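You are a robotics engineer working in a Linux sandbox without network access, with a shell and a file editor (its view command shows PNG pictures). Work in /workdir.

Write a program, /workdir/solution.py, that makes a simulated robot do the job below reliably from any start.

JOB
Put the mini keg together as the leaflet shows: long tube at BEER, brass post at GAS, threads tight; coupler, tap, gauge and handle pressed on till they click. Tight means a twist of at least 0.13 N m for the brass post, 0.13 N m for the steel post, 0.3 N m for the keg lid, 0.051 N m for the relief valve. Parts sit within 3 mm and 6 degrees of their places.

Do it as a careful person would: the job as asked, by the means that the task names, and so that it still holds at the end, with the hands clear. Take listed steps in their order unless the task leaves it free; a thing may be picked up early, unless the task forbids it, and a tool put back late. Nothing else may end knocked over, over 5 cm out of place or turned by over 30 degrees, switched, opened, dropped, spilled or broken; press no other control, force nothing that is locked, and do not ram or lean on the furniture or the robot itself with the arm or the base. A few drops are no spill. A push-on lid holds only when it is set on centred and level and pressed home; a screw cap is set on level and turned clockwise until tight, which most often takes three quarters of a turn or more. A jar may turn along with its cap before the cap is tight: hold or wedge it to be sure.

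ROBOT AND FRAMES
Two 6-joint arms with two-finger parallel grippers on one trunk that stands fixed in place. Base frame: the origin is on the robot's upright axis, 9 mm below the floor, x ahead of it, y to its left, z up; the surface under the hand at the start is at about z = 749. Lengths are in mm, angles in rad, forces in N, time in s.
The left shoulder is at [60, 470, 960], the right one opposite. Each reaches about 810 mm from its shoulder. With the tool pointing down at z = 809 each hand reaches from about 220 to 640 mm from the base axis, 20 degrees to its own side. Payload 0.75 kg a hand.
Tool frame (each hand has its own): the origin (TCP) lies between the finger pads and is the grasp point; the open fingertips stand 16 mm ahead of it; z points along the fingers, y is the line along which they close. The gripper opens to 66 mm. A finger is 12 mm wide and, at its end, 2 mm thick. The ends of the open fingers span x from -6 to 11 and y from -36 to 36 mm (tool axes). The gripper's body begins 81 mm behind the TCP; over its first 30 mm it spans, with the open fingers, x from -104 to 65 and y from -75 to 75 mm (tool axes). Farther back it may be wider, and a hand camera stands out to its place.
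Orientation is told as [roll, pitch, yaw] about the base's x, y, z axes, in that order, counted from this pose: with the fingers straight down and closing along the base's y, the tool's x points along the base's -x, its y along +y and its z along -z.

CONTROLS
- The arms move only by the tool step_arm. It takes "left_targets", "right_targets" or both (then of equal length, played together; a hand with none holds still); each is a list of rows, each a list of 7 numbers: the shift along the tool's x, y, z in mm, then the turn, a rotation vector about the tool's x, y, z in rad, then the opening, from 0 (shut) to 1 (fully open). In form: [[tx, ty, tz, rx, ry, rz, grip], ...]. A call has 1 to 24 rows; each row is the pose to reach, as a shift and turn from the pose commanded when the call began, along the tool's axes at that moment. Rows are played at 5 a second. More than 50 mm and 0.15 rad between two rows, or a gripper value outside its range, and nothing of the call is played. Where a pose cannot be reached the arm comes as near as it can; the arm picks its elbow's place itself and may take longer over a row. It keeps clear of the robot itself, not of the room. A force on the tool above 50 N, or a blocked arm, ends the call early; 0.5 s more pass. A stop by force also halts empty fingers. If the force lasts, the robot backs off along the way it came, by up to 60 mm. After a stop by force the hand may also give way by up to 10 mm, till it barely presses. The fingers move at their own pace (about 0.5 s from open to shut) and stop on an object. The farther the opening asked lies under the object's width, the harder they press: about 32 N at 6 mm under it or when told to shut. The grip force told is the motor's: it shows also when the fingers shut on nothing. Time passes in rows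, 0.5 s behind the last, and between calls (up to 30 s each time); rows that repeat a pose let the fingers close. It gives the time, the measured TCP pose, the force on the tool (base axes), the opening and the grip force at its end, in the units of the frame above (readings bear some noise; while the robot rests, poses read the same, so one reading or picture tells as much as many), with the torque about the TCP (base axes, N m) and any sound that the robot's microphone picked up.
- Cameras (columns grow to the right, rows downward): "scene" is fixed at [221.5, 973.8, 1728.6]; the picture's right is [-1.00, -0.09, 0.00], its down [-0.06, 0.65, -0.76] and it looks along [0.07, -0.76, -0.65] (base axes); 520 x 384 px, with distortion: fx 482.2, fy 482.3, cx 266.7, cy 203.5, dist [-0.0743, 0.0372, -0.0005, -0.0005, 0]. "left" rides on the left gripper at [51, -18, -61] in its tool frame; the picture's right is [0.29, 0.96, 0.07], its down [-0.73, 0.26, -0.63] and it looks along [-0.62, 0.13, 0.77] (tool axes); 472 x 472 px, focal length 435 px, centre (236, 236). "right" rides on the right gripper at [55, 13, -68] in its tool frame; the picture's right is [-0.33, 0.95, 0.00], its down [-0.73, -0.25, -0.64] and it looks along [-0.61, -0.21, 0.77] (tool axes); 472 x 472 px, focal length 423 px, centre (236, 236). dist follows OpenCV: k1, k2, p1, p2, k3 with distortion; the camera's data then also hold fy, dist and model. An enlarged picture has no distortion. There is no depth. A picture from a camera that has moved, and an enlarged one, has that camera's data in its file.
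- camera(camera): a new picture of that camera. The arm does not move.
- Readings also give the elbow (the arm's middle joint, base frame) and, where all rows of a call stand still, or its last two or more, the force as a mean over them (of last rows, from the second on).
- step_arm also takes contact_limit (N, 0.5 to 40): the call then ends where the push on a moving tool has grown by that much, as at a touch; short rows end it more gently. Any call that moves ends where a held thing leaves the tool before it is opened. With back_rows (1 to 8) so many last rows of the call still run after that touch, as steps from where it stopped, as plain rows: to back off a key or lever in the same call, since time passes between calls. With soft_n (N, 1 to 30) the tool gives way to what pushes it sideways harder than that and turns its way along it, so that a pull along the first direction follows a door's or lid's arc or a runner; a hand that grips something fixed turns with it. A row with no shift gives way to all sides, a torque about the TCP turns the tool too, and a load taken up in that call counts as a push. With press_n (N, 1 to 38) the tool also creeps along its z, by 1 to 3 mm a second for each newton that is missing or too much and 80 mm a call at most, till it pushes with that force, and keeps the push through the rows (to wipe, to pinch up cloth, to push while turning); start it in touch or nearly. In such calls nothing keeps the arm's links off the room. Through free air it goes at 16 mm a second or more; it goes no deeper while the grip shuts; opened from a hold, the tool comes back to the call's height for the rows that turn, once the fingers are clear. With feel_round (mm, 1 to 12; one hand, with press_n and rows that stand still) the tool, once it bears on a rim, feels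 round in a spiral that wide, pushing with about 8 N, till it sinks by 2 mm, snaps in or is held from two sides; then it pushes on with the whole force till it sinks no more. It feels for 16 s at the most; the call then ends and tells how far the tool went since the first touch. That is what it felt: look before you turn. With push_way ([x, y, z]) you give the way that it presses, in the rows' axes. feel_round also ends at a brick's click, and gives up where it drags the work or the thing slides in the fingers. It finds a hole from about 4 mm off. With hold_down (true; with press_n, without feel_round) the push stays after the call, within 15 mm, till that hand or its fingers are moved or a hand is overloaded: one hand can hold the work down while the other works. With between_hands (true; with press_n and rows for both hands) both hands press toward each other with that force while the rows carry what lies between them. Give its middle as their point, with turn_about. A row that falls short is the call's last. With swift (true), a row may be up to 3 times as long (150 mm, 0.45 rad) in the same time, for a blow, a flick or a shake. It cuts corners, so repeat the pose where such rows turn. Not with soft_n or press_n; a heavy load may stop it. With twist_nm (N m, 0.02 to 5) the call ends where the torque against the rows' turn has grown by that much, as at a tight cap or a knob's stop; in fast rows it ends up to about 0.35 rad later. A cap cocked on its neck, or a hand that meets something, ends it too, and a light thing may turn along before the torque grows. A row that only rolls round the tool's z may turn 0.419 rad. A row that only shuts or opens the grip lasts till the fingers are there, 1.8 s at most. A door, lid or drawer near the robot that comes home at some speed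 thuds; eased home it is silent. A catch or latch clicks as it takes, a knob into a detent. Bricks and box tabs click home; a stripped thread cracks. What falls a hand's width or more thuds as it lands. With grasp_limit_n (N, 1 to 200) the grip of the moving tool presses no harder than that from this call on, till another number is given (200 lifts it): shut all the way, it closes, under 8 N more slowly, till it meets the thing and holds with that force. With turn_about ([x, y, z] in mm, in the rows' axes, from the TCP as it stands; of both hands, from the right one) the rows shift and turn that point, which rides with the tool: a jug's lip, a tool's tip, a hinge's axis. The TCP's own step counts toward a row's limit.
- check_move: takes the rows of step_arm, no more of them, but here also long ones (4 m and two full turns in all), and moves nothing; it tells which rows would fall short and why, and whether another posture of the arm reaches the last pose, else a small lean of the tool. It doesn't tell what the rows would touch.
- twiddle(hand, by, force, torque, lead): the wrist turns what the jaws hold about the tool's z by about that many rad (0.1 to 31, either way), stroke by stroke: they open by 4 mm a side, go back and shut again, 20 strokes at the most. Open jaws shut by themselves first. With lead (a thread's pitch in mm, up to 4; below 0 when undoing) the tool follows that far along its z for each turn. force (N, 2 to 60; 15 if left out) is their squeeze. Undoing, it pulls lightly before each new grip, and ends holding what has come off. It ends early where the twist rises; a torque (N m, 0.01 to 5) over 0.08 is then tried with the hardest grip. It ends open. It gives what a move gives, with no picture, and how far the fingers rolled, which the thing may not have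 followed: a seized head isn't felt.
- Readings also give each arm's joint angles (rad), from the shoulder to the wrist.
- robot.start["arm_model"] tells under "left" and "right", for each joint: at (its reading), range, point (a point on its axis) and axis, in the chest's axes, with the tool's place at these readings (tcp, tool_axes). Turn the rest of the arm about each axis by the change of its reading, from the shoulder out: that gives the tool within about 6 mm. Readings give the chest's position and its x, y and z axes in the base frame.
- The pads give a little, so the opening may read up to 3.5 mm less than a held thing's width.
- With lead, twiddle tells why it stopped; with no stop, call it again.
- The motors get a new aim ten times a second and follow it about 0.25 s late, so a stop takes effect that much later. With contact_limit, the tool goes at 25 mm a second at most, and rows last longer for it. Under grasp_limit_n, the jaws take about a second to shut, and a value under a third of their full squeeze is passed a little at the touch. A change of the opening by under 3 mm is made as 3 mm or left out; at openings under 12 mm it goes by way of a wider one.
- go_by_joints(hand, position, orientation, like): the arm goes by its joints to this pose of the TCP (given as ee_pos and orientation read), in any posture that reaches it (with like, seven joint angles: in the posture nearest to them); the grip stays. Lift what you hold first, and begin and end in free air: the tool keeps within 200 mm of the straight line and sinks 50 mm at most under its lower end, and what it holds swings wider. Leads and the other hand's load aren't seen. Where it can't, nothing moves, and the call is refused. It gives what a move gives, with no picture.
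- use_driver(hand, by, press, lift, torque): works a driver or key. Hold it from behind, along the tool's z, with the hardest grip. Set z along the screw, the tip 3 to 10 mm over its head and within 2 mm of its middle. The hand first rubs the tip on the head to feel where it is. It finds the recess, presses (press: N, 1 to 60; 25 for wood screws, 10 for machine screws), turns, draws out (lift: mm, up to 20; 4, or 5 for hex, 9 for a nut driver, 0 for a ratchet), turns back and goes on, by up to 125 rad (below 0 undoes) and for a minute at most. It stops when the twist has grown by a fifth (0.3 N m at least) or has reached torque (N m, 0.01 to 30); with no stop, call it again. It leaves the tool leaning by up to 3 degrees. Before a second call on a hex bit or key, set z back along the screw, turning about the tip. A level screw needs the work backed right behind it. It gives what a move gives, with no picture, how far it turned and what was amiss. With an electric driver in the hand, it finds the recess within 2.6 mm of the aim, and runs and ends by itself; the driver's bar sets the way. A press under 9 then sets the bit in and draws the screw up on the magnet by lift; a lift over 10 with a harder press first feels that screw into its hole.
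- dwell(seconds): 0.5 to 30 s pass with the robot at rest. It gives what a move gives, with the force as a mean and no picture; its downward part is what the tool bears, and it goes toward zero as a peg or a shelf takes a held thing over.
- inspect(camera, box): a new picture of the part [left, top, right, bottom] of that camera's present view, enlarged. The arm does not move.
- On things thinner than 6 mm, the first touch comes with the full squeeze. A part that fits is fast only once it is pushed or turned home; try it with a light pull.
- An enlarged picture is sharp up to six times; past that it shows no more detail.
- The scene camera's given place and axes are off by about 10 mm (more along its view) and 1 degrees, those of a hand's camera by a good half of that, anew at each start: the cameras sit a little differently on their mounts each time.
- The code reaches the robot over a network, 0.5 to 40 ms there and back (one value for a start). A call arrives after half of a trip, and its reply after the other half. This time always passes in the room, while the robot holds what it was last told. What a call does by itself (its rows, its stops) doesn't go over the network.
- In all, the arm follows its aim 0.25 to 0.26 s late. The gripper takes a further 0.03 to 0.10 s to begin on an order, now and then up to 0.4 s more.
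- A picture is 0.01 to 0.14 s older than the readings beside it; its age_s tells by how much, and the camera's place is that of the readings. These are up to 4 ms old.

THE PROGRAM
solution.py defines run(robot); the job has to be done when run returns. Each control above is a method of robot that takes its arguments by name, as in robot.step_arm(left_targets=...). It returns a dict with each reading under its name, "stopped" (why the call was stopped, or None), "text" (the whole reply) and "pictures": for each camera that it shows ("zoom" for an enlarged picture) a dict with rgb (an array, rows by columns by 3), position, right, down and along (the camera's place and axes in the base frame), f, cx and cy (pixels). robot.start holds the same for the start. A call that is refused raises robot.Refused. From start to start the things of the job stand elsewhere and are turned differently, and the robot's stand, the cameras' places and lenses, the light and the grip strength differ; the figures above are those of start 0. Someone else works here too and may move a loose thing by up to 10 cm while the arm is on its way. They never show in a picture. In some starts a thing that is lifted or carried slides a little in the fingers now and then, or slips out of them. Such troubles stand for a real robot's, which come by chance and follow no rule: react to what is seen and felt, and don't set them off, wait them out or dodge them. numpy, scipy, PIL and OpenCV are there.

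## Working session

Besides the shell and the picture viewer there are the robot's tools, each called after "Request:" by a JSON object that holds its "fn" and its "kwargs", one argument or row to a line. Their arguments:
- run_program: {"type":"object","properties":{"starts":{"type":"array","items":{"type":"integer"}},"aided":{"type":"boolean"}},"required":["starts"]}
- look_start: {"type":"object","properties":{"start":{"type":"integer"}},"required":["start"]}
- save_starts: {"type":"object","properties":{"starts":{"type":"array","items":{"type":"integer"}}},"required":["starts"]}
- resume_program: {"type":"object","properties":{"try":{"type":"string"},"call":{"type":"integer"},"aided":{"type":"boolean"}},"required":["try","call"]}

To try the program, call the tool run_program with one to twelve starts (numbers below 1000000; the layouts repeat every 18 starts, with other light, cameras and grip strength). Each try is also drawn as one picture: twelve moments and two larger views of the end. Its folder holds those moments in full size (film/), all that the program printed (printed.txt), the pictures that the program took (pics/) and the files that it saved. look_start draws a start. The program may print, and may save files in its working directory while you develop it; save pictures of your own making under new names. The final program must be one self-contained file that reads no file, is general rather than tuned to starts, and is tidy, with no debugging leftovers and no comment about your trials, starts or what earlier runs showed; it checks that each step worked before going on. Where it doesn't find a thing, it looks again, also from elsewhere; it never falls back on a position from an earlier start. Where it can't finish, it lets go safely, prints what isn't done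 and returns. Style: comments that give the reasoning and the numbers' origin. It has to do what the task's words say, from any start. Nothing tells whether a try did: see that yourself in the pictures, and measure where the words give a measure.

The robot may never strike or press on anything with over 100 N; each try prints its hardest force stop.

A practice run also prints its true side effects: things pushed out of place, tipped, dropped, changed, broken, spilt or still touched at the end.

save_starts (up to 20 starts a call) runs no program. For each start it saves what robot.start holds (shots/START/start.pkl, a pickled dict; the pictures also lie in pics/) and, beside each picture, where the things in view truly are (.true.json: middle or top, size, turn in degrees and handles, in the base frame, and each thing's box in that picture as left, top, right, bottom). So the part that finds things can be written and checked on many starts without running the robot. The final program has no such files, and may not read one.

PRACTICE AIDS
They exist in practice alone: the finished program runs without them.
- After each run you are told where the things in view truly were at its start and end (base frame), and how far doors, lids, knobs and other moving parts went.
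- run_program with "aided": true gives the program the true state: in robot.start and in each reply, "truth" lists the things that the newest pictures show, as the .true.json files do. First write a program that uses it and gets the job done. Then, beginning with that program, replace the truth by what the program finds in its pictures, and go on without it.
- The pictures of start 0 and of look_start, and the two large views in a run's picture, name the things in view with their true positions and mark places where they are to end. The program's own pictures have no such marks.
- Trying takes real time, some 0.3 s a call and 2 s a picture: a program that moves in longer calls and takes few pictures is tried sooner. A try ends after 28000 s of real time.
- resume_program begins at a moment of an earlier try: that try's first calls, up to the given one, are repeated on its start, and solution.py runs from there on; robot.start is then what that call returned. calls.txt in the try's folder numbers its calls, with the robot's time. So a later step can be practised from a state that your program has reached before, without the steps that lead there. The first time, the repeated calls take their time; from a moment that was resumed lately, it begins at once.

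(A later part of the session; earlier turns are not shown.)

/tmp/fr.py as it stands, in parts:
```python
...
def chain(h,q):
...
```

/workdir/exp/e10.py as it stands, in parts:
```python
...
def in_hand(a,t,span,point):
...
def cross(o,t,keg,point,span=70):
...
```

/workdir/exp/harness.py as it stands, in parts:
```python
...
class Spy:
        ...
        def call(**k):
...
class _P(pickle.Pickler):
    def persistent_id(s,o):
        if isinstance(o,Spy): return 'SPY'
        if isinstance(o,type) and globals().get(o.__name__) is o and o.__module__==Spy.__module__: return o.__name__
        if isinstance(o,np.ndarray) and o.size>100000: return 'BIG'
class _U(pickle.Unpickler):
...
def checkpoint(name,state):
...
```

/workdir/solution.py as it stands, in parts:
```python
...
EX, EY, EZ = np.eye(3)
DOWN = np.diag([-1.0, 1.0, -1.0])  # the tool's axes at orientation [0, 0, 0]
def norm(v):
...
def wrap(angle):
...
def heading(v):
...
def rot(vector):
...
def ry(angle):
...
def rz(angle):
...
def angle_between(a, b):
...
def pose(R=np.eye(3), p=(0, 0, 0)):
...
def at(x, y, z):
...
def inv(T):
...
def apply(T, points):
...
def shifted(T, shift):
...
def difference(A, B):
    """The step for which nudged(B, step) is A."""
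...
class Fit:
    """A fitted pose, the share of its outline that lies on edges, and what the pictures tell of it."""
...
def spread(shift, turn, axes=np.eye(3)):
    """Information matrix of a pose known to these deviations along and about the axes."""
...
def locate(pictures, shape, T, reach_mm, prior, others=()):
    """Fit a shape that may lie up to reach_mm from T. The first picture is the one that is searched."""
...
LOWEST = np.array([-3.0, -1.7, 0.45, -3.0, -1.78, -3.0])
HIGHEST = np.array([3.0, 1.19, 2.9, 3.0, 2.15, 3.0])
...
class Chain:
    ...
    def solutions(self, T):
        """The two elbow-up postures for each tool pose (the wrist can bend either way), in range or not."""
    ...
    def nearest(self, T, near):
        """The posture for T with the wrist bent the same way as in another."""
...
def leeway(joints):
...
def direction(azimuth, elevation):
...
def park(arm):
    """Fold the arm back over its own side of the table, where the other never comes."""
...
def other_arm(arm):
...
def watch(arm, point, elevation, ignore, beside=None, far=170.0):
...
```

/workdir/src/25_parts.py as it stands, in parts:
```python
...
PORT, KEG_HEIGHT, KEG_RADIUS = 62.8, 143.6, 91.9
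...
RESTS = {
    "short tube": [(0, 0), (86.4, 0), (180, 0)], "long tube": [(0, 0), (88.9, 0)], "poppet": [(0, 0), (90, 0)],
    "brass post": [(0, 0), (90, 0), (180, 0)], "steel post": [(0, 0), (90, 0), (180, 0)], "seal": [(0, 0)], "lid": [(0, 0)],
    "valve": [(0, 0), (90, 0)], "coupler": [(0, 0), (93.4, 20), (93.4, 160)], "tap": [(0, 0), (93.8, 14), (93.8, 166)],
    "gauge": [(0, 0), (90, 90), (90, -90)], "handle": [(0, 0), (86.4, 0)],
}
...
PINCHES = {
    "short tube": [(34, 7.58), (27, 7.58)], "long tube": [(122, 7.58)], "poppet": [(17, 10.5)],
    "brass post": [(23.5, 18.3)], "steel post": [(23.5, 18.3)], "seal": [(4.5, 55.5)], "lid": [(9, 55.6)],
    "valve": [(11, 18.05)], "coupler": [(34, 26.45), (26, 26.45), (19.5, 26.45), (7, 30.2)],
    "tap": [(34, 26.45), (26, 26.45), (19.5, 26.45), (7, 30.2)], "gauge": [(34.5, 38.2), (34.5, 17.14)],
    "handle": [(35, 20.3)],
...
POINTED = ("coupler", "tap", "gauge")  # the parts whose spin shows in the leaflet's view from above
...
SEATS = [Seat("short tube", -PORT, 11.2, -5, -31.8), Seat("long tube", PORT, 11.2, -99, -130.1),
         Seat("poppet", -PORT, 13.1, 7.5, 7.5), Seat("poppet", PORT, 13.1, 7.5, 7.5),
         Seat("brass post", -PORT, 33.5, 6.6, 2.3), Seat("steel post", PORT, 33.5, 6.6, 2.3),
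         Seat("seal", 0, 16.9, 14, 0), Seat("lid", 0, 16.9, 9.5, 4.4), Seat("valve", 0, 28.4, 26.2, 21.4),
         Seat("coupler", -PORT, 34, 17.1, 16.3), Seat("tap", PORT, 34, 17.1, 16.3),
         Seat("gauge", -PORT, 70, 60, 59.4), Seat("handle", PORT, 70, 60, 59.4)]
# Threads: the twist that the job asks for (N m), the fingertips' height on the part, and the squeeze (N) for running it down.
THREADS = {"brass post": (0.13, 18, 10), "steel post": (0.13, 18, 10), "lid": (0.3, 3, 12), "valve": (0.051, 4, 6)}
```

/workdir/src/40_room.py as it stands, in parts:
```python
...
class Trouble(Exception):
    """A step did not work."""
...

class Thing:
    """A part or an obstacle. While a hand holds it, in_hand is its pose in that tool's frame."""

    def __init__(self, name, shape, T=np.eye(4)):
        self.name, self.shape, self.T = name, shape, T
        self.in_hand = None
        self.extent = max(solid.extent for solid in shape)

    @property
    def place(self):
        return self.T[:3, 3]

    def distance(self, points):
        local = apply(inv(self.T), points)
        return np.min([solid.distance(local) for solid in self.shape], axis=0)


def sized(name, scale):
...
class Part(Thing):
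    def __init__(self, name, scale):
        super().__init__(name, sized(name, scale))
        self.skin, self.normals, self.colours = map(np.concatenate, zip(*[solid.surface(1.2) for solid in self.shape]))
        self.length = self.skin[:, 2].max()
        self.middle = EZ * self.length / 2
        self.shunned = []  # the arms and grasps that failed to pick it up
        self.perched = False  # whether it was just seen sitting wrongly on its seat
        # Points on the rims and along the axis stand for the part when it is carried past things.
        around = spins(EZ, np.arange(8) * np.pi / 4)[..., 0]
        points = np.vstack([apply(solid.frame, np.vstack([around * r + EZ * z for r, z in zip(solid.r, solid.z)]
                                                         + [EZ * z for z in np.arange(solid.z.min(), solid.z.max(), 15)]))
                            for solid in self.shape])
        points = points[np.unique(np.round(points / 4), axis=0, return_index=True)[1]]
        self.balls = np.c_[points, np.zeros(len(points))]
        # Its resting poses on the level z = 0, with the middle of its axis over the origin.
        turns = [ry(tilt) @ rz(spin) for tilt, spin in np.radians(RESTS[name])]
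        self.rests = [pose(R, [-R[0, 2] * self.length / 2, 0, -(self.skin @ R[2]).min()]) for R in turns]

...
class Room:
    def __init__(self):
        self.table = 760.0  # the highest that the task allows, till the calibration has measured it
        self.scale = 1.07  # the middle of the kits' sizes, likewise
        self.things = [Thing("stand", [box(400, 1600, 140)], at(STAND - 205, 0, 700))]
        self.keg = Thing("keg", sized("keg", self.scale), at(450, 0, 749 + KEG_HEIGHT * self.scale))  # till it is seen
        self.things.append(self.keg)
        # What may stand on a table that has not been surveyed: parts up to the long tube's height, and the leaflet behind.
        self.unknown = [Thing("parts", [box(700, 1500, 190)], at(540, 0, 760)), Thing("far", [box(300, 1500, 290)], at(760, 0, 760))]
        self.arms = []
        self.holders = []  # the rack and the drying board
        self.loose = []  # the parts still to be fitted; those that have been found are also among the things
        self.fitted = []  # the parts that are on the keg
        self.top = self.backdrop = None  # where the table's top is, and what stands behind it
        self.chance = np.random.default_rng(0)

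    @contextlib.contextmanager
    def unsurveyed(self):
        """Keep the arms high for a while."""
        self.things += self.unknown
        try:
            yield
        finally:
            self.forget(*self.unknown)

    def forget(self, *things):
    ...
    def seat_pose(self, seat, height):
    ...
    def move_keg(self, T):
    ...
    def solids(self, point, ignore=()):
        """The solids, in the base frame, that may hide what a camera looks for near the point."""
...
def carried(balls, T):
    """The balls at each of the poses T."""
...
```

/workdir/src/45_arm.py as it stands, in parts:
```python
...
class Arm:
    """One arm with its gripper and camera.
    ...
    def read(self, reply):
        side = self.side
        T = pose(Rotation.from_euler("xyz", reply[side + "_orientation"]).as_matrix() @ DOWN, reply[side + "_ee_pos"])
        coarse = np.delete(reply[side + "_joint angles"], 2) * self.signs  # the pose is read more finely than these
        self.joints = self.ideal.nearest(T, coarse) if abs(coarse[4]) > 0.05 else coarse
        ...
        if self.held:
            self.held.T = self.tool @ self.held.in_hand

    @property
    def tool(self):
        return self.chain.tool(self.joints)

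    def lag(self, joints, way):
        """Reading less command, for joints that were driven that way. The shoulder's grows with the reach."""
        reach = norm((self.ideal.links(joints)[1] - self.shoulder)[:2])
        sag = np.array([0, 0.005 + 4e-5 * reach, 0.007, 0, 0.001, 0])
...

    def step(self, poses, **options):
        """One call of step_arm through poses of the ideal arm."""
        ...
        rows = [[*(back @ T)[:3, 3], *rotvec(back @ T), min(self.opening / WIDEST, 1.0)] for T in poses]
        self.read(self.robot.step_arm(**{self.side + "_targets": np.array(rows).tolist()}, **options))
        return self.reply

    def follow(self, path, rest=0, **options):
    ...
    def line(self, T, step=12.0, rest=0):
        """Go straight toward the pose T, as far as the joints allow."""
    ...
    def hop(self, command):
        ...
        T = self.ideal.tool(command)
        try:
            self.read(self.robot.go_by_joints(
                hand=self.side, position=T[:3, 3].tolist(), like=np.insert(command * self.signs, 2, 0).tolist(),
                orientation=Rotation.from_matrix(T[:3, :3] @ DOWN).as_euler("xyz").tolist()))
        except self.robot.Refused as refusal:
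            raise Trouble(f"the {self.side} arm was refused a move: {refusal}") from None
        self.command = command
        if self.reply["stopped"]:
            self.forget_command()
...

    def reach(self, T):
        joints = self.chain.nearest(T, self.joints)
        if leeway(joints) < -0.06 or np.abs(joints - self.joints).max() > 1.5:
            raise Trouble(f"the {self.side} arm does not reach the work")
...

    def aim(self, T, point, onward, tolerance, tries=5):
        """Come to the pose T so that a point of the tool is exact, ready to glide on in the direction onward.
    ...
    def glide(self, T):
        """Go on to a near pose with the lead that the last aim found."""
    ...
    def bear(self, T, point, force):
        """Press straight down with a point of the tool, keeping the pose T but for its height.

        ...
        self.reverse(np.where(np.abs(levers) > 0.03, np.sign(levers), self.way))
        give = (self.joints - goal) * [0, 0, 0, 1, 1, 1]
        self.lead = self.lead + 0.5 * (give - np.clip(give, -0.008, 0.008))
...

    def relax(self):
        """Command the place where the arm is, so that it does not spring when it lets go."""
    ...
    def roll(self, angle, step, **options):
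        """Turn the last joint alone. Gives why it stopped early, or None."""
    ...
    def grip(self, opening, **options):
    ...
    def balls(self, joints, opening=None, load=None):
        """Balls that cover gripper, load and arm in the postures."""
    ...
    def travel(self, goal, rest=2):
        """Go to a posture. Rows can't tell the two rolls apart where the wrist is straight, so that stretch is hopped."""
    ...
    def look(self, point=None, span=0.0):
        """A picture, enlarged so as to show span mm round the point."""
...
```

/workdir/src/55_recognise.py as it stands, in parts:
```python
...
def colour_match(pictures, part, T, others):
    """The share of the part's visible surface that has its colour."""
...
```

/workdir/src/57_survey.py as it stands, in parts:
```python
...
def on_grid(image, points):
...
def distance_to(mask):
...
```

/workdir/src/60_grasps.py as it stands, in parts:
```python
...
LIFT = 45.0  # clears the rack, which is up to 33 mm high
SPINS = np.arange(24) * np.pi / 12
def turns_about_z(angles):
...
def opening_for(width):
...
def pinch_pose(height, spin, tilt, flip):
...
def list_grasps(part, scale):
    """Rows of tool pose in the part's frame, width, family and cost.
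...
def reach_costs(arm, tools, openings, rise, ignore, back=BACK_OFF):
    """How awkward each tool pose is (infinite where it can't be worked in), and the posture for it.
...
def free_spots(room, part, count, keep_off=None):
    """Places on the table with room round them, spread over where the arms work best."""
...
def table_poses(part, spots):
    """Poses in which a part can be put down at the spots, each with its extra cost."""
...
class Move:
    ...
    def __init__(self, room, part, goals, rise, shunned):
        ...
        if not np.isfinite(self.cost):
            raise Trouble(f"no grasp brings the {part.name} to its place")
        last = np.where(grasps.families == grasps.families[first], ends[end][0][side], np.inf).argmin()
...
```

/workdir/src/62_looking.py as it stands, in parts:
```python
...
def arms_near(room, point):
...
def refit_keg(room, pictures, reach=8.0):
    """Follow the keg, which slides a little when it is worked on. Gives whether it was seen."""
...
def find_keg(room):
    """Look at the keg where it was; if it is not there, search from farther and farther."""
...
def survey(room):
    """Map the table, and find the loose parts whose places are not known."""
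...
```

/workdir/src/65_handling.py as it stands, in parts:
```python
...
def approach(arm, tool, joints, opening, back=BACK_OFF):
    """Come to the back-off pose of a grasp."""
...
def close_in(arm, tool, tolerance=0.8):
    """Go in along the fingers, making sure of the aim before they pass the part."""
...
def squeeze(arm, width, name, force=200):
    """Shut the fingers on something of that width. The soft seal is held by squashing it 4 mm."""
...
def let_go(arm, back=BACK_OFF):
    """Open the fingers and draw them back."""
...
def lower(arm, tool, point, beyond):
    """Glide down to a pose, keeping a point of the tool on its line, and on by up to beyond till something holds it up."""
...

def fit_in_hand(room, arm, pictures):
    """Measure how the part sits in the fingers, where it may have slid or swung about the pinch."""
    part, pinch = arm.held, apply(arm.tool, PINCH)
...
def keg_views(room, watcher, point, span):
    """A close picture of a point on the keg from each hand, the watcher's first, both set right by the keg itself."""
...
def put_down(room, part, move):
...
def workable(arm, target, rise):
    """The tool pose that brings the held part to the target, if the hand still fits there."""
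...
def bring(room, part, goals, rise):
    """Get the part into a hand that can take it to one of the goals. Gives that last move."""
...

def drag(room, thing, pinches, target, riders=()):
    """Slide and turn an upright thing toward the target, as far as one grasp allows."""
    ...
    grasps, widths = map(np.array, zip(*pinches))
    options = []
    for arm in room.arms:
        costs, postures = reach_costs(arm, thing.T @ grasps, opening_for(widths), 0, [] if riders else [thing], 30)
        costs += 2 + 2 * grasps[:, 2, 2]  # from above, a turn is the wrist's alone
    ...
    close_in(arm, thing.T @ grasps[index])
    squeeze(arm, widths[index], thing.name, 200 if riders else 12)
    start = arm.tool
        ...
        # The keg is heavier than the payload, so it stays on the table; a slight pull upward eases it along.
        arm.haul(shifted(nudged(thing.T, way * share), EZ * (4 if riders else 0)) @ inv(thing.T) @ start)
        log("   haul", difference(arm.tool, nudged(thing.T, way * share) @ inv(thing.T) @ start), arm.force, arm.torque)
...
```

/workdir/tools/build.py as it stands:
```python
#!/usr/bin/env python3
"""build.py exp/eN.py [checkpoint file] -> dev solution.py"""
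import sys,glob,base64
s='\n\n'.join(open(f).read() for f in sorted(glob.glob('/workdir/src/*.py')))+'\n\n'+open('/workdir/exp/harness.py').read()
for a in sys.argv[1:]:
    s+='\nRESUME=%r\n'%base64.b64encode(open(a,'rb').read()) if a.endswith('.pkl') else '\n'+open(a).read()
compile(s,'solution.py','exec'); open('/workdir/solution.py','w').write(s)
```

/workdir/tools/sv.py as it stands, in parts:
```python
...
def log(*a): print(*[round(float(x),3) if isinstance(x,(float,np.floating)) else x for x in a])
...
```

```bash
cd /workdir && python3 - <<'E'
import re
def sub(f,a,b,n=1):
    s=open('src/'+f).read(); assert s.count(a)>=1,(f,a); open('src/'+f,'w').write(s.replace(a,b) if n==0 else s.replace(a,b,n))
sub('40_room.py','''    def __init__(self, name, scale):
        super().__init__(name, sized(name, scale))
''','''    def __init__(self, seat, scale):
        super().__init__(seat.name, sized(seat.name, scale))
        self.seat = seat
        self.clicked = self.done = False
''')
sub('40_room.py','np.radians(RESTS[name])','np.radians(RESTS[self.name])')
sub('40_room.py','''        self.loose = []  # the parts still to be fitted; those that have been found are also among the things
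        self.fitted = []  # the parts that are on the keg
''','''        self.parts = []  # in the leaflet's order; those whose places are known are also among the things
        self.fitted = []  # the parts that are on their seats
''')
sub('40_room.py','''    @contextlib.contextmanager
''','''    @property
    def loose(self):
        return [part for part in self.parts if part not in self.fitted]

    @contextlib.contextmanager
''')
sub('40_room.py','''        self.chance = np.random.default_rng(0)
''','''        self.at_work = None  # the part that is being fitted
        self.chance = np.random.default_rng(0)
''')
sub('45_arm.py','''            self.held.T = self.tool @ self.held.in_hand

''','''            self.held.T = self.tool @ self.held.in_hand
        if self.room.at_work and "snap" in str(reply.get("heard")):
            self.room.at_work.clicked = True

    @property
    def eye(self):
        return apply(self.tool, self.mount[:3, 3])

''')
sub('45_arm.py','give = (self.joints - goal) * [0, 0, 0, 1, 1, 1]','give = (self.joints - goal) * [0, 0, 0, 1, 1, 0]')
sub('25_parts.py','(0.13, 18, 10), "steel post": (0.13, 18, 10), "lid": (0.3, 3, 12), "valve": (0.051, 4, 6)','(0.13, 16, 10), "steel post": (0.13, 16, 10), "lid": (0.3, 5, 12), "valve": (0.051, 5, 7)')
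sub('65_handling.py','''    fit_in_hand(room, arm, pictures)
    tool = workable''','''    with contextlib.suppress(Lost):  # then it is put down by feel
        fit_in_hand(room, arm, pictures)
    tool = workable''')
sub('65_handling.py','def drag(room, thing, pinches, target, riders=()):','''def set_aside(room, part, keep_off=None):
    put_down(room, part, bring(room, part, lambda: table_poses(part, free_spots(room, part, 6, keep_off)), LIFT))


def drag(room, thing, pinches, target):''')
sub('65_handling.py','''    options = []
    for arm in room.arms:
        costs, postures = reach_costs(arm, thing.T @ grasps, opening_for(widths), 0, [] if riders else [thing], 30)''','''    options, heavy = [], thing is room.keg
    riders = room.fitted if heavy else []
    for arm in room.arms:
        costs, postures = reach_costs(arm, thing.T @ grasps, opening_for(widths), 0, [] if heavy else [thing], 30)''')
sub('65_handling.py','200 if riders else 12','200 if heavy else 12')
sub('65_handling.py','(4 if riders else 0)','(4 if heavy else 0)')
E
cat > src/70_setting.py <<'E'
# ---------------------------------------------------------------------------
# Setting a part on its seat, guided by both hand cameras.
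# ---------------------------------------------------------------------------
Sitting = collections.namedtuple("Sitting", "off height tilt spin")


def sitting(room, seat, T):
    """How far a part's axis is off the mouth of its seat, how high the part is (as in SEATS), and how it is turned."""
    local = inv(room.seat_pose(seat, seat.entry)) @ T
    place, axis = local[:3, 3], local[:3, 2]
    return Sitting(norm(np.cross(place, axis)), seat.entry + place[2] / room.scale, angle_between(axis, EZ), heading(local[:3, 0]))


def fit_on_seat(room, part, pictures):
    """The best fit of a part anywhere between the mouth of its seat and home."""
    seat, best = part.seat, Fit(part.T)
    others = room.solids(room.seat_pose(seat, seat.entry)[:3, 3], [part])
    upright = pose(rz(sitting(room, seat, part.T).spin))
    starts = [room.seat_pose(seat, height) @ upright for height in np.arange(seat.home, seat.entry + 2, 9)]
    if part.name == "seal":  # it may hang cocked on the neck
        starts += [room.seat_pose(seat, 7) @ pose(rot(0.25 * direction(angle, 0))) for angle in SPINS[::3]]
    for T in starts:
        fit = locate(pictures, part.shape, T, 6, spread([1, 1, 4], [0.05, 0.05, 0.3]), others)
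        # The rim of an empty port looks like the flange of a tube 2 mm below its home.
        if fit.score > best.score and fit.count > 15 and sitting(room, seat, fit.T).height > seat.home - 1.2:
            best = fit
        if best.score > 0.55:
            break
    log("  on seat", part.name, best.score, best.count, colour_match(pictures, part, best.T, others), np.array(sitting(room, seat, best.T)))
    return best


def confirm(room, part, pictures):
    """Measure how a part sits on its seat. One that is gone, or does not sit so that it can be fastened, is loose again."""
    fit = fit_on_seat(room, part, pictures)
    part.T, sits = fit.T, sitting(room, part.seat, fit.T)
    there = fit.score > 0.28
    if there and sits.off < 3 and sits.height < part.seat.loose + 2.5 and (sits.tilt < 0.12 or part.name == "seal"):
        return sits
    room.fitted.remove(part)
    part.done, part.perched = False, there
    if not there:
        room.forget(part)
    raise Trouble(f"the {part.name} does not sit on its seat")


def check_seat(room, part):
    """Look at a fitted part from above with the nearer arm, and from the side with the other."""
    middle = room.seat_pose(part.seat, max(part.seat.home + part.middle[2] / room.scale, 13))[:3, 3]
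    near, far = arms_near(room, middle)
    beside = None
    for arm in sorted(room.arms, key=lambda arm: norm(arm.eye - middle)):
        watch(arm, middle, 0.9 if arm is near else 0.4, [room.keg, part], beside)
        beside = (arm.eye - middle) * [1, 1, 0]
    return confirm(room, part, keg_views(room, far, middle, 110))


def set_on(room, part):
    seat, keg = part.seat, room.keg
    depth = (seat.entry - seat.loose) * room.scale
    turns = wrap(SPINS) if part.name in POINTED else [0]  # one that goes on turned is set right afterwards

    def goals():
        return [(room.seat_pose(seat, seat.loose) @ pose(rz(turn)), 0.3 * abs(turn) + 0.5 * (abs(turn) > 0.1)) for turn in turns]

    move = bring(room, part, goals, depth + 18)
    arm, watcher = move.arm, other_arm(move.arm)
    target, sits = inv(keg.T) @ move.target, None
    for attempt in range(12):
        tool, origin = keg.T @ target @ inv(part.in_hand), part.in_hand[:3, 3]
        mouth = room.seat_pose(seat, seat.entry)[:3, 3]
        if sits and sits.height < seat.entry + 0.5:  # it is held up on the way in
            arm.line(shifted(arm.tool, EZ * ((seat.entry - sits.height) * room.scale + 12)), 6, 1)
        elif not sits or norm(difference(tool, arm.tool)[3:]) > 0.12:  # it is not there yet, or has swung in the fingers
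            park(watcher)
            arm.travel(arm.reach(shifted(tool, EZ * (depth + 18)), move.postures[1]))
            watch(watcher, mouth + 5 * EZ, 0.4, [part, keg], (arm.eye - mouth) * [1, 1, 0])
        elif sits.off > 0.45 + 0.05 * attempt or sits.height > seat.entry + 6:
            arm.aim(shifted(workable(arm, keg.T @ target, depth), EZ * (depth + 3)), origin, -EZ, 0.4)
        else:
            lower(arm, tool, origin, 0 if seat.name in PUSHES or "tube" in seat.name else 3)
        pictures = keg_views(room, watcher, mouth + 10 * EZ, 70 + 2 * part.shape[0].r.max())
        fit_in_hand(room, arm, pictures)
        sits = sitting(room, seat, part.T)
        log("  sits", np.array(sits))
        if "post" in part.name and sits.height > seat.entry:  # the last chance to see that the poppet still stands
            confirm(room, next(other for other in room.fitted if other.seat[:2] == ("poppet", seat.x)), pictures)
        if sits.height < min(seat.loose + (10 if "tube" in seat.name else 2.5), seat.entry) and sits.off < 2.5 and sits.tilt < 0.2:
            room.fitted.append(part)
            return let_go(arm)
    raise Trouble(f"the {part.name} does not go on")
E
cat > src/72_fastening.py <<'E'
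# ---------------------------------------------------------------------------
# Screwing parts tight and pressing them home.
# ---------------------------------------------------------------------------
def tighten(arm, needed):
    """Turn on in small steps with the full grip. Gives whether the twist was well over the needed one.

    The reading includes about 0.05 N m of the wrist's own friction. Bearing down keeps the keg from turning along.
    """
    arm.grip(0, grasp_limit_n=200)
    arm.relax()
    start, twists = arm.tool, [0, 0]
    for step in range(1, int(min(HIGHEST[5] - arm.joints[5], 1.2) / 0.04)):
        arm.bear(start @ pose(rz(0.04 * step)), np.zeros(3), min(1.5 * step, 50 * needed))
        twists.append(arm.torque[2])
        log("   tighten", step, difference(arm.tool, start), arm.force, arm.torque[2], arm.width)
        if sorted(twists)[-2] > 1.35 * needed + 0.1:
            break
    return sorted(twists)[-2] > needed + 0.09


def screw(room, part):
    """Run a part down its thread, nearly a turn to the stroke, with the wrist's axis right over it."""
    seat, (needed, tips, force) = part.seat, THREADS[part.name]
    height, width = check_seat(room, part).height, PINCHES[part.name][0][1] * room.scale
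    arm = arms_near(room, part.place)[0]

    def posture():
        joints = arm.chain.solutions(pose(DOWN, room.seat_pose(seat, height + tips)[:3, 3] + 16 * EZ))[0]
        return np.r_[joints[:5], LOWEST[5] + 0.15]

    approach(arm, arm.chain.tool(posture()), posture(), opening_for(width), 30)
    for stroke in range(7):  # the threads are 2.7 to 3.5 turns long
        close_in(arm, arm.chain.tool(posture()), 0.6)
        squeeze(arm, width, part.name, force)
        snug = arm.roll(HIGHEST[5] - 0.1 - arm.joints[5], 0.3, twist_nm=0.04 + 0.2 * needed)
        tight = (snug or stroke > 3) and tighten(arm, needed)
        log("stroke", part.name, bool(snug), tight, arm.joints[5], arm.torque[2], apply(inv(room.seat_pose(seat, height + tips)), apply(arm.tool, EZ * 16)))
        let_go(arm, 30)
        if tight:
            break
        refit_keg(room, [arm.look()], 4)
        height = max(height - 1.4, seat.home)
    else:
        raise Trouble(f"the {part.name} does not get tight")
    if check_seat(room, part).height > seat.home + 1.3:
        raise Trouble(f"the {part.name} is not down its thread")


def push(room, part, top, opening, headings):
    """Set the fingertips on the top of a part. Gives the arm, its pose and the point of it that touches.

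    They open along one of the headings, the earlier the better, and lean where the arm would not reach otherwise.
    """
    choices = list(itertools.product(enumerate(headings), (0, np.pi), np.arange(-0.6, 0.61, 0.1)))
    points = np.array([(3.25 + 5 * np.sign(round(lean, 2)), 0, 16) for *_, lean in choices])  # the tips' lower corner
    tools = np.array([pose(rz(angle + flip + np.pi / 2) @ DOWN @ ry(-lean), top) @ at(*-point)
                      for ((_, angle), flip, lean), point in zip(choices, points)])
    extra = np.array([0.05 * rank + 4 * abs(lean) for (rank, _), _, lean in choices])
    options = []
    for arm in room.arms:
        costs, postures = reach_costs(arm, tools, opening, 25, [part, room.keg], 0)
        best = np.argmin(costs + extra)
        options.append((costs[best] + extra[best], arm, tools[best], points[best], postures[best]))
    cost, arm, tool, point, posture = min(options, key=lambda option: option[0])
    if not np.isfinite(cost):
        raise Trouble(f"no hand reaches the top of the {part.name}")
    log("push", part.name, arm.side, cost, np.arccos(-tool[2, 2]), posture)
    park(other_arm(arm))
    arm.opening = opening
    arm.travel(arm.reach(shifted(tool, EZ * 25), posture))
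    arm.grip(opening, grasp_limit_n=200)
    arm.engaged = True
    return arm, tool, point


def turn_right(room, part):
    """Turn a part on its seat till it points as in the leaflet. Gives how it sits."""
    for attempt in range(4):
        sits = check_seat(room, part)
        if part.name not in POINTED or abs(sits.spin) < 0.04 + 0.015 * attempt:
            return sits
        pinches = [(T, width) for T, width, _, _ in list_grasps(part, room.scale)]
        part.T = drag(room, part, pinches, room.seat_pose(part.seat, sits.height))
    raise Trouble(f"the {part.name} does not turn")


def click_on(room, part):
    top, opening = np.multiply(PUSHES[part.name], room.scale)
    sits = turn_right(room, part)
    if not part.clicked:
        # The gauge's top is a crest along its y: fingertips that open along it lie across it.
        headings = heading(room.keg.T[:3, 1]) + np.array(sorted(SPINS[:12] - np.pi / 2, key=abs))
        arm, tool, point = push(room, part, apply(room.seat_pose(part.seat, sits.height), EZ * top), opening, headings)
        arm.aim(shifted(tool, EZ * 3), point, -EZ, 0.7)
        arm.glide(tool)
        for force in range(0, 45, 4):  # push fits take up to 28 N
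            if part.clicked or arm.force[2] > 40 or norm(apply(arm.tool, point) - apply(tool, point)) > 6:
                break
            arm.bear(tool, point, force)
            log("   bear", force, apply(arm.tool, point) - apply(tool, point), arm.force, part.clicked)
        arm.bear(tool, point, 0)
        arm.line(shifted(tool, EZ * 25), 8, 1)
        arm.engaged = False
        turn_right(room, part)
    if not part.clicked:
        raise Trouble(f"the {part.name} has not clicked")


def flatten_seal(room, part):
    """Stroke the seal down the neck on both sides till it lies flat."""
    for attempt in range(3):
        sits = check_seat(room, part)
        if sits.height < 1.5 and sits.tilt < 0.06:
            return
        top = room.seat_pose(part.seat, 5.5)[:3, 3]
        arm, tool, point = push(room, part, top, 48.4 * room.scale, heading(part.T[:3, 2]) + np.array([0, 0.3, -0.3, 0.6, -0.6]))
        arm.aim(shifted(tool, EZ * 20), point, -EZ, 0.5)
        lower(arm, tool, point, attempt)
        arm.line(shifted(tool, EZ * 30), 8, 1)
        arm.engaged = False
    raise Trouble("the seal does not lie flat")


def fasten(room, part):
    if part.name in THREADS:
        screw(room, part)
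    elif part.name in PUSHES:
        click_on(room, part)
    elif part.name == "seal":
        flatten_seal(room, part)
    elif check_seat(room, part).height > part.seat.home + 2:
        room.fitted.remove(part)
        part.perched = True
        raise Trouble(f"the {part.name} has not dropped home")
E
cat >> src/25_parts.py <<'E'
# Push fits: the height of the face that the fingertips press on, and how far they are open there, to clear a stud.
PUSHES = {"coupler": (43.09, 13), "tap": (43.09, 13), "gauge": (53.64, 4), "handle": (62.93, 3)}
E
cat > src/75_keg.py <<'E'
# ---------------------------------------------------------------------------
# Bringing the keg within reach. A hand that points straight down, as it must
# for screwing, gets 550 mm from its shoulder at the height of the keg's top.
# ---------------------------------------------------------------------------
UPRIGHT_REACH = 550.0


def stand_costs(room, poses):
    """How awkward the keg is to work on in each of the poses; infinite where it can't be."""
    seats = carried(np.c_[np.outer([0, -PORT, PORT], EX) * room.scale, np.zeros(3)], poses)[..., None, :2]
    away = norm(seats - [arm.shoulder[:2] for arm in room.arms])
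    near, far = away.min(-1), away[..., 0, :].max(-1)
    costs = ((np.maximum(near - [500, 480, 480], 0) / 50) ** 2).sum(-1) + (np.maximum(far - 540, 0) / 90) ** 2
    return np.where((near.max(-1) < UPRIGHT_REACH) & (far < 720), costs, np.inf)


def off_track(points, start, ends):
    """How far each of the points is from the straight tracks between a start and each of the ends, seen from above."""
    ways, points = (ends - start)[..., None, :2], (points - start)[:, :2]
    shares = np.clip((points * ways).sum(-1) / np.maximum((ways ** 2).sum(-1), 1e-9), 0, 1)
    return norm(points - shares[..., None] * ways)


def keg_stand(room, stuck):
    """The best pose for the keg, and the loose parts that are in its way there. The stuck ones can't be moved."""
    keg, radius = room.keg, KEG_RADIUS * room.scale
    places = np.array(list(itertools.product(np.arange(290, 500, 10), np.arange(-250, 251, 10), keg.place[2:])))
    places = places[on_grid(distance_to(~room.top), places) > radius - 5]
    poses = np.array([at(*place) for place in places])[:, None] @ turns_about_z(SPINS) @ pose(keg.T[:3, :3])
    costs = stand_costs(room, poses) + norm(places - keg.place)[:, None] / 150 + 0.5 * np.abs(wrap(SPINS))
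    blocking = {}
    for thing in room.things:
        if thing in room.loose or thing in room.holders:
            corners = thing.shape[0].corners[:4] if thing in room.holders else None
            points = apply(thing.T, thing.balls[:, :3] if corners is None else np.vstack(np.linspace(corners, np.roll(corners, 1, 0), 12)))
            # A hand needs 50 mm beside the keg; what is already near its start may stay so while it moves off.
            passed = off_track(points, keg.place, places).min(1) < min(radius + 15, norm((points - keg.place)[:, :2]).min() - 1)
            blocking[thing] = passed | (cdist(places[:, :2], points[:, :2]).min(1) < radius + (50 if corners is None else 25))
            costs[blocking[thing]] += 100 if thing in stuck or thing in room.holders else 1.2
    best = np.unravel_index(costs.argmin(), costs.shape)
    log("stand", poses[best][:3, 3], wrap(SPINS[best[1]]), costs[best], stand_costs(room, keg.T), [thing.name for thing, blocks in blocking.items() if blocks[best[0]]])
    if costs[best] > 100:
        raise Trouble("there is no room for the keg within reach")
    return poses[best], [thing for thing, blocks in blocking.items() if blocks[best[0]]], costs[best]


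def place_keg(room):
    """Slide the keg to a good place, by its neck, unless it stands nearly as well."""
    keg, stuck = room.keg, []
    for _ in range(14):
        target, in_way, cost = keg_stand(room, stuck)
        if stand_costs(room, keg.T) < cost + (10 if room.fitted else 1.0):
            return
        if in_way:
            try:
                set_aside(room, in_way[0], lambda spots: off_track(spots, keg.place, target[:3, 3]) - KEG_RADIUS * room.scale)
            except Unreachable:
                stuck.append(in_way[0])
            continue
        height, width = (14, 55.6) if any(part.name == "lid" for part in room.fitted) else (11, 45.4)
        pinches = [(pinch_pose(height * room.scale, *turns), width * room.scale)
                   for turns in itertools.product(SPINS, np.radians(np.arange(0, 61, 10)), (0, np.pi))]
        room.move_keg(drag(room, keg, pinches, target))
        find_keg(room)
    raise Trouble("the keg does not come within reach")
E
cat > src/80_job.py <<'E'
# ---------------------------------------------------------------------------
# The job.
# ---------------------------------------------------------------------------
TRIES = 8  # for each step


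def disengage(room):
    """Get the hands off whatever they were at. A part that is still in the fingers stays there."""
    for arm in room.arms:
        if arm.held:
            arm.grip(arm.opening)
            if arm.width < 3:
                room.forget(arm.held)
                arm.held.in_hand = arm.held = None
        if arm.engaged and not arm.held:
            let_go(arm)
        elif arm.engaged or arm.held and arm.held.seat.entry * room.scale + room.keg.place[2] > arm.held.place[2]:
            arm.engaged = False
            arm.line(shifted(arm.tool, EZ * LIFT), 8)


def persist(room, step, *arguments):
    """Do a step; after trouble, tidy up, look again and try anew."""
    trouble = None
    for attempt in range(TRIES):
        try:
            if trouble:
                disengage(room)
                if room.parts:
                    find_keg(room)
                for arm in room.arms:
                    if arm.held and (isinstance(trouble, Lost) or attempt % 3 == 0):
                        set_aside(room, arm.held)
            return step(room, *arguments)
        except (Trouble, ValueError) as error:
            log("TROUBLE", error, __import__("traceback").format_exc() if not isinstance(error, Trouble) else "")
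            trouble = error
    raise trouble


def find_parts(room):
    room.parts = room.parts or [Part(seat, room.scale) for seat in SEATS]
    survey(room)
    if sum(part not in room.things for part in room.parts) > 2:
        raise Trouble("several parts are not found")


def fit_up_to(room, last):
    """Fit a part, and before it any earlier one that has come off again."""
    for part in room.parts[:room.parts.index(last) + 1]:
        if not part.done:
            for arm in room.arms:
                if arm.held not in (None, part):
                    set_aside(room, arm.held)
            if part.in_hand is None:
                place_keg(room)
            room.at_work = part
            if part not in room.fitted:
                set_on(room, part)
            fasten(room, part)
            part.done = True


def withdraw(room):
    """Leave the hands empty and clear of the work."""
    with contextlib.suppress(Trouble):
        disengage(room)
    for arm in room.arms:
        with contextlib.suppress(Trouble):
            if arm.held:
                set_aside(room, arm.held)
    for arm in room.arms:
        with contextlib.suppress(Trouble):
            park(arm)


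def run(robot):
    room = Room()
    for side in ("left", "right"):
        Arm(robot, side, room)
    try:
        persist(room, calibrate)
        persist(room, find_parts)
        for part in room.parts:
            persist(room, fit_up_to, part)
        print("The keg is put together.")
    except (Trouble, ValueError) as trouble:
        done = [part.seat for part in room.parts if part.done]
        print(f"Gave up: {trouble}. Not done: {', '.join(seat.name for seat in SEATS if seat not in done)}.")
    withdraw(room)
E
python3 - <<'E'
def sub(f,a,b,n=1):
    s=open('/workdir/src/'+f).read(); assert s.count(a)>=1,(f,a); open('/workdir/src/'+f,'w').write(s.replace(a,b) if n==0 else s.replace(a,b,n))
sub('40_room.py','''class Thing:''','''class Unreachable(Trouble):
    """No grasp brings a part to where it should go."""


class Thing:''')
sub('60_grasps.py','raise Trouble(f"no grasp brings','raise Unreachable(f"no grasp brings')
sub('45_arm.py','''    def reach(self, T):
        joints = self.chain.nearest(T, self.joints)
        if leeway(joints) < -0.06 or np.abs(joints - self.joints).max() > 1.5:''','''    def reach(self, T, near=None):
        """The posture for a pose that is like the present posture, or like the one given."""
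        near = self.joints if near is None else near
        joints = self.chain.nearest(T, near)
        if leeway(joints) < -0.06 or np.abs(joints - near).max() > 1.5:''')
sub('45_arm.py','''        self.read(self.robot.step_arm(**{self.side + "_targets": np.array(rows).tolist()}, **options))
        return self.reply
''','''        return self.call(self.robot.step_arm, **{self.side + "_targets": np.array(rows).tolist()}, **options)
''')
sub('45_arm.py','''    def step(self, poses''','''    def call(self, control, **arguments):
        try:
            self.read(control(**arguments))
        except self.robot.Refused as refusal:
            raise Trouble(f"the {self.side} arm was refused a move: {refusal}") from None
        return self.reply

    def step(self, poses''')
sub('45_arm.py','''        try:
            self.read(self.robot.go_by_joints(
                hand=self.side, position=T[:3, 3].tolist(), like=np.insert(command * self.signs, 2, 0).tolist(),
                orientation=Rotation.from_matrix(T[:3, :3] @ DOWN).as_euler("xyz").tolist()))
        except self.robot.Refused as refusal:
            raise Trouble(f"the {self.side} arm was refused a move: {refusal}") from None
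''','''        self.call(self.robot.go_by_joints, hand=self.side, position=T[:3, 3].tolist(),
                  orientation=Rotation.from_matrix(T[:3, :3] @ DOWN).as_euler("xyz").tolist(),
                  like=np.insert(command * self.signs, 2, 0).tolist())
''')
s=open('/workdir/exp/harness.py').read()
s=s.replace("isinstance(o,np.ndarray) and o.size>100000","isinstance(o,np.ndarray) and o.size>100000 and o.dtype==np.uint8")
open('/workdir/exp/harness.py','w').write(s)
E
cat > tools/sub.py <<'E'
def sub(f,a,b,n=1):
    import glob
    f=glob.glob('/workdir/src/%s*'%f)[0]; s=open(f).read(); assert s.count(a)>=1,(f,a); assert n==0 or s.count(a)==1,('many',f,a); open(f,'w').write(s.replace(a,b))
E
cat > exp/job.py <<'E'
TN={'short tube':'short gas tube','long tube':'long dip tube','poppet':'poppet','brass post':'brass post','steel post':'steel post','seal':'lid seal','lid':'keg lid','valve':'relief valve','coupler':'gas coupler','tap':'beer tap','gauge':'pressure gauge','handle':'tap handle','keg':'mini keg'}
STOP=None
def tr(robot,*names):
    if not robot.truth: return
    robot.camera(camera='scene')
    for n in names: log('TRUTH',n,[(t['centre'],t['yaw'],t['tilt'],t['foot_top_z']) for t in robot.truth.get(TN[n],[])])
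def main(robot,room):
    if room is None:
        room=Room(); [Arm(robot,s,room) for s in('left','right')]; room.stage=0
    try:
        if room.stage<1: persist(room,calibrate); room.stage=1; checkpoint('cal',room)
        if room.stage<2:
            persist(room,find_parts); room.stage=2; checkpoint('found',room)
            miss=[p.name for p in room.parts if p not in room.things]
            if miss: print('missing',miss)
        if STOP=='found': return
        if room.stage<3: persist(room,place_keg); room.stage=3; tr(robot,'keg'); checkpoint('keg',room)
        if STOP=='keg': return
        for i,part in enumerate(room.parts):
            if part.done: continue
            log('=====',part.name); persist(room,fit_up_to,part); tr(robot,part.name,'keg'); checkpoint('p%d'%i,room)
            if STOP==i: return
        print('DONE')
    except Trouble as t: print('GAVE UP',t,room.at_work and room.at_work.name)
    withdraw(room)
E
cat tools/dev.py tools/sv.py | head -70; python3 tools/build.py exp/job.py && python3 -c "import solution" && python3 -m pyflakes solution.py 2>&1 | head
```

```text
import glob,pickle,sys,time,json,os
for _f in sorted(glob.glob('/workdir/src/*.py')): exec(compile(open(_f).read(),_f,'exec'))
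exec(open('/workdir/tools/pl.py').read())
np.set_printoptions(precision=3,suppress=True,linewidth=200)
def campose(p):
    R=np.array([p['right'],p['down'],p['along']]).T
    u,_,v=np.linalg.svd(R); return pose(u@v,p['position'])
def readT(r,h): return pose(Rotation.from_euler('xyz',r[h+'_orientation']).as_matrix()@DOWN,r[h+'_ee_pos'])
def rundir(n,s=None): return sorted(glob.glob('/workdir/runs/%03d_start%s'%(n,'*' if s is None else s)))[0]
def draw(pic,items,text='',size=None,flip=True):
    k=2; im=cv2.resize(pic.rgb[...,::-1],None,fx=k,fy=k,interpolation=cv2.INTER_CUBIC)
    for it,c in zip(items,[(0,255,0),(255,0,255),(255,255,0),(0,128,255)]*9):
        for u in pic.outline(*it)[1]: cv2.circle(im,(int(((u[0]+.5)*k-.5)*8),int(((u[1]+.5)*k-.5)*8)),12,c,-1,cv2.LINE_AA,3)
    if flip: im=im[::-1,::-1]
    im=cv2.resize(im,(size or 472,)*2,interpolation=cv2.INTER_AREA)
    for i,t in enumerate(text.split('\n')): cv2.putText(im,t,(3,14+15*i),0,.45,(0,255,255))
    return im
exec(open('/workdir/tools/ck.py').read()); exec(open('/workdir/exp/lay.py').read())
def survey_data(run,s,tag='SURVEY'):
    d,C,looks,F=load_run('%d:%d'%(run,s)); room=ck(os.path.basename(d)+'/ck_survey.pkl')
    ns=[int(l.split()[0][1:]) for l in open(d+'/log.txt') if tag in l]
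    room.things=[t for t in room.things if t.name not in('clutter','back')]
    return room,[get_pic(looks,F,n) for n in ns]
def log(*a): print(*[round(float(x),3) if isinstance(x,(float,np.floating)) else x for x in a])
TN={'short gas tube':'short tube','long dip tube':'long tube','poppet':'poppet','brass post':'brass post','steel post':'steel post','lid seal':'seal','keg lid':'lid','relief valve':'valve','gas coupler':'coupler','beer tap':'tap','pressure gauge':'gauge','tap handle':'handle'}
def show_map(M,spots,s,room):
    im=np.zeros(GRID.shape[:2]+(3,),np.uint8); im[M.top]=60; im[M.behind]=(90,40,40)
    im[M.covered]=255
    im=cv2.resize(im,None,fx=4/3,fy=4/3,interpolation=cv2.INTER_NEAREST); px=lambda p:(int((p[1]+800)/3),int((p[0]-150)/3))
    for p in spots: cv2.circle(im,px(p),9,(0,255,255),1)
    return im[::-1,::-1]
python3.13: No module named pyflakes
```

```bash
cd /workdir && echo "STOP='found'" > /tmp/o.py && python3 tools/build.py exp/job.py /tmp/o.py
```

```text
(no output)
```

Request:
{"fn": "run_program", "kwargs": {
  "starts": [3,7],
  "aided": true
}}

```text
start 3: the program ran to its end; ended at 513 s after 250 calls; force stops 0; side effects: none; picture: runs/033_start3/film.png
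truly, at the start (base frame, mm): mini keg middle [530.0, 7.0, 839.0], turned 52.0 degrees; short gas tube middle [607.0, 233.0, 774.0], turned -171.0 degrees; poppet middle [523.0, 223.0, 789.0], turned -32.0 degrees; long dip tube middle [530.0, 340.0, 833.0], turned 154.0 degrees; poppet middle [520.0, 164.0, 789.0], turned -31.0 degrees; lid seal middle [497.0, -219.0, 771.0], turned -77.0 degrees; brass post middle [322.0, 40.0, 760.0], turned -82.0 degrees; gas coupler middle [644.0, -375.0, 762.0], turned -92.0 degrees; steel post middle [344.0, 253.0, 760.0], turned -81.0 degrees; beer tap middle [320.0, -139.0, 760.0], turned -30.0 degrees; keg lid middle [539.0, 455.0, 762.0], turned 109.0 degrees; relief valve middle [394.0, 242.0, 759.0], turned -60.0 degrees; pressure gauge middle [384.0, -234.0, 758.0], turned -19.0 degrees; tap handle middle [452.0, -369.0, 760.0], turned -119.0 degrees; drying board middle [514.0, -292.0, 759.0], turned -77.0 degrees; tube rack middle [525.0, 250.0, 765.0], turned -93.0 degrees
truly, at the end (base frame, mm): mini keg middle [530.0, 7.0, 839.0], turned 52.0 degrees; short gas tube middle [607.0, 233.0, 774.0], turned -171.0 degrees; poppet middle [523.0, 223.0, 789.0], turned -32.0 degrees; long dip tube middle [530.0, 340.0, 833.0], turned 154.0 degrees; poppet middle [520.0, 164.0, 789.0], turned -31.0 degrees; lid seal middle [497.0, -219.0, 771.0], turned -77.0 degrees; brass post middle [322.0, 40.0, 760.0], turned -82.0 degrees; gas coupler middle [644.0, -375.0, 762.0], turned -92.0 degrees; steel post middle [344.0, 253.0, 760.0], turned -81.0 degrees; beer tap middle [320.0, -139.0, 760.0], turned -30.0 degrees; keg lid middle [539.0, 455.0, 762.0], turned 109.0 degrees; relief valve middle [394.0, 242.0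, 759.0], turned -60.0 degrees; pressure gauge middle [384.0, -234.0, 758.0], turned -19.0 degrees; tap handle middle [452.0, -369.0, 760.0], turned -119.0 degrees; drying board middle [514.0, -292.0, 759.0], turned -77.0 degrees
calls 250 clock 512.9 cpu 86 wall 346

start 7: the program ran to its end; ended at 361 s after 188 calls; force stops 0; side effects: none; picture: runs/033_start7/film.png
truly, at the start (base frame, mm): mini keg middle [319.0, 37.0, 825.0], turned -175.0 degrees; short gas tube middle [326.0, 323.0, 760.0], turned 88.0 degrees; poppet middle [557.0, 260.0, 775.0], turned 30.0 degrees; long dip tube middle [535.0, 376.0, 819.0], turned -54.0 degrees; poppet middle [568.0, 203.0, 775.0], turned -33.0 degrees; lid seal middle [486.0, -172.0, 757.0], turned -75.0 degrees; brass post middle [372.0, 235.0, 753.0], turned -105.0 degrees; gas coupler middle [567.0, 59.0, 749.0], turned 172.0 degrees; steel post middle [432.0, 257.0, 747.0], turned -74.0 degrees; beer tap middle [317.0, -358.0, 746.0], turned 79.0 degrees; keg lid middle [316.0, 408.0, 748.0], turned -104.0 degrees; relief valve middle [324.0, 239.0, 745.0], turned -104.0 degrees; pressure gauge middle [415.0, -196.0, 745.0], turned -71.0 degrees; tap handle middle [413.0, -127.0, 746.0], turned 151.0 degrees; tube rack middle [552.0, 287.0, 751.0], turned -79.0 degrees; drying board middle [505.0, -244.0, 746.0], turned -75.0 degrees
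truly, at the end (base frame, mm): mini keg middle [319.0, 37.0, 825.0], turned -175.0 degrees; short gas tube middle [326.0, 323.0, 760.0], turned 88.0 degrees; poppet middle [557.0, 260.0, 775.0], turned 30.0 degrees; long dip tube middle [535.0, 376.0, 819.0], turned -54.0 degrees; poppet middle [568.0, 203.0, 775.0], turned -33.0 degrees; lid seal middle [486.0, -172.0, 757.0], turned -75.0 degrees; brass post middle [372.0, 235.0, 753.0], turned -105.0 degrees; gas coupler middle [567.0, 59.0, 749.0], turned 172.0 degrees; steel post middle [432.0, 257.0, 747.0], turned -74.0 degrees; beer tap middle [317.0, -358.0, 746.0], turned 79.0 degrees; keg lid middle [316.0, 408.0, 748.0], turned -104.0 degrees; relief valve middle [324.0, 239.0, 745.0], turned -104.0 degrees; pressure gauge middle [415.0, -196.0, 745.0], turned -71.0 degrees; tap handle middle [413.0, -127.0, 746.0], turned 151.0 degrees; tube rack middle [552.0, 287.0, 751.0], turned -79.0 degrees; drying board middle [505.0, -244.0, 746.0], turned -75.0 degrees
calls 188 clock 360.6 cpu 52 wall 240
```

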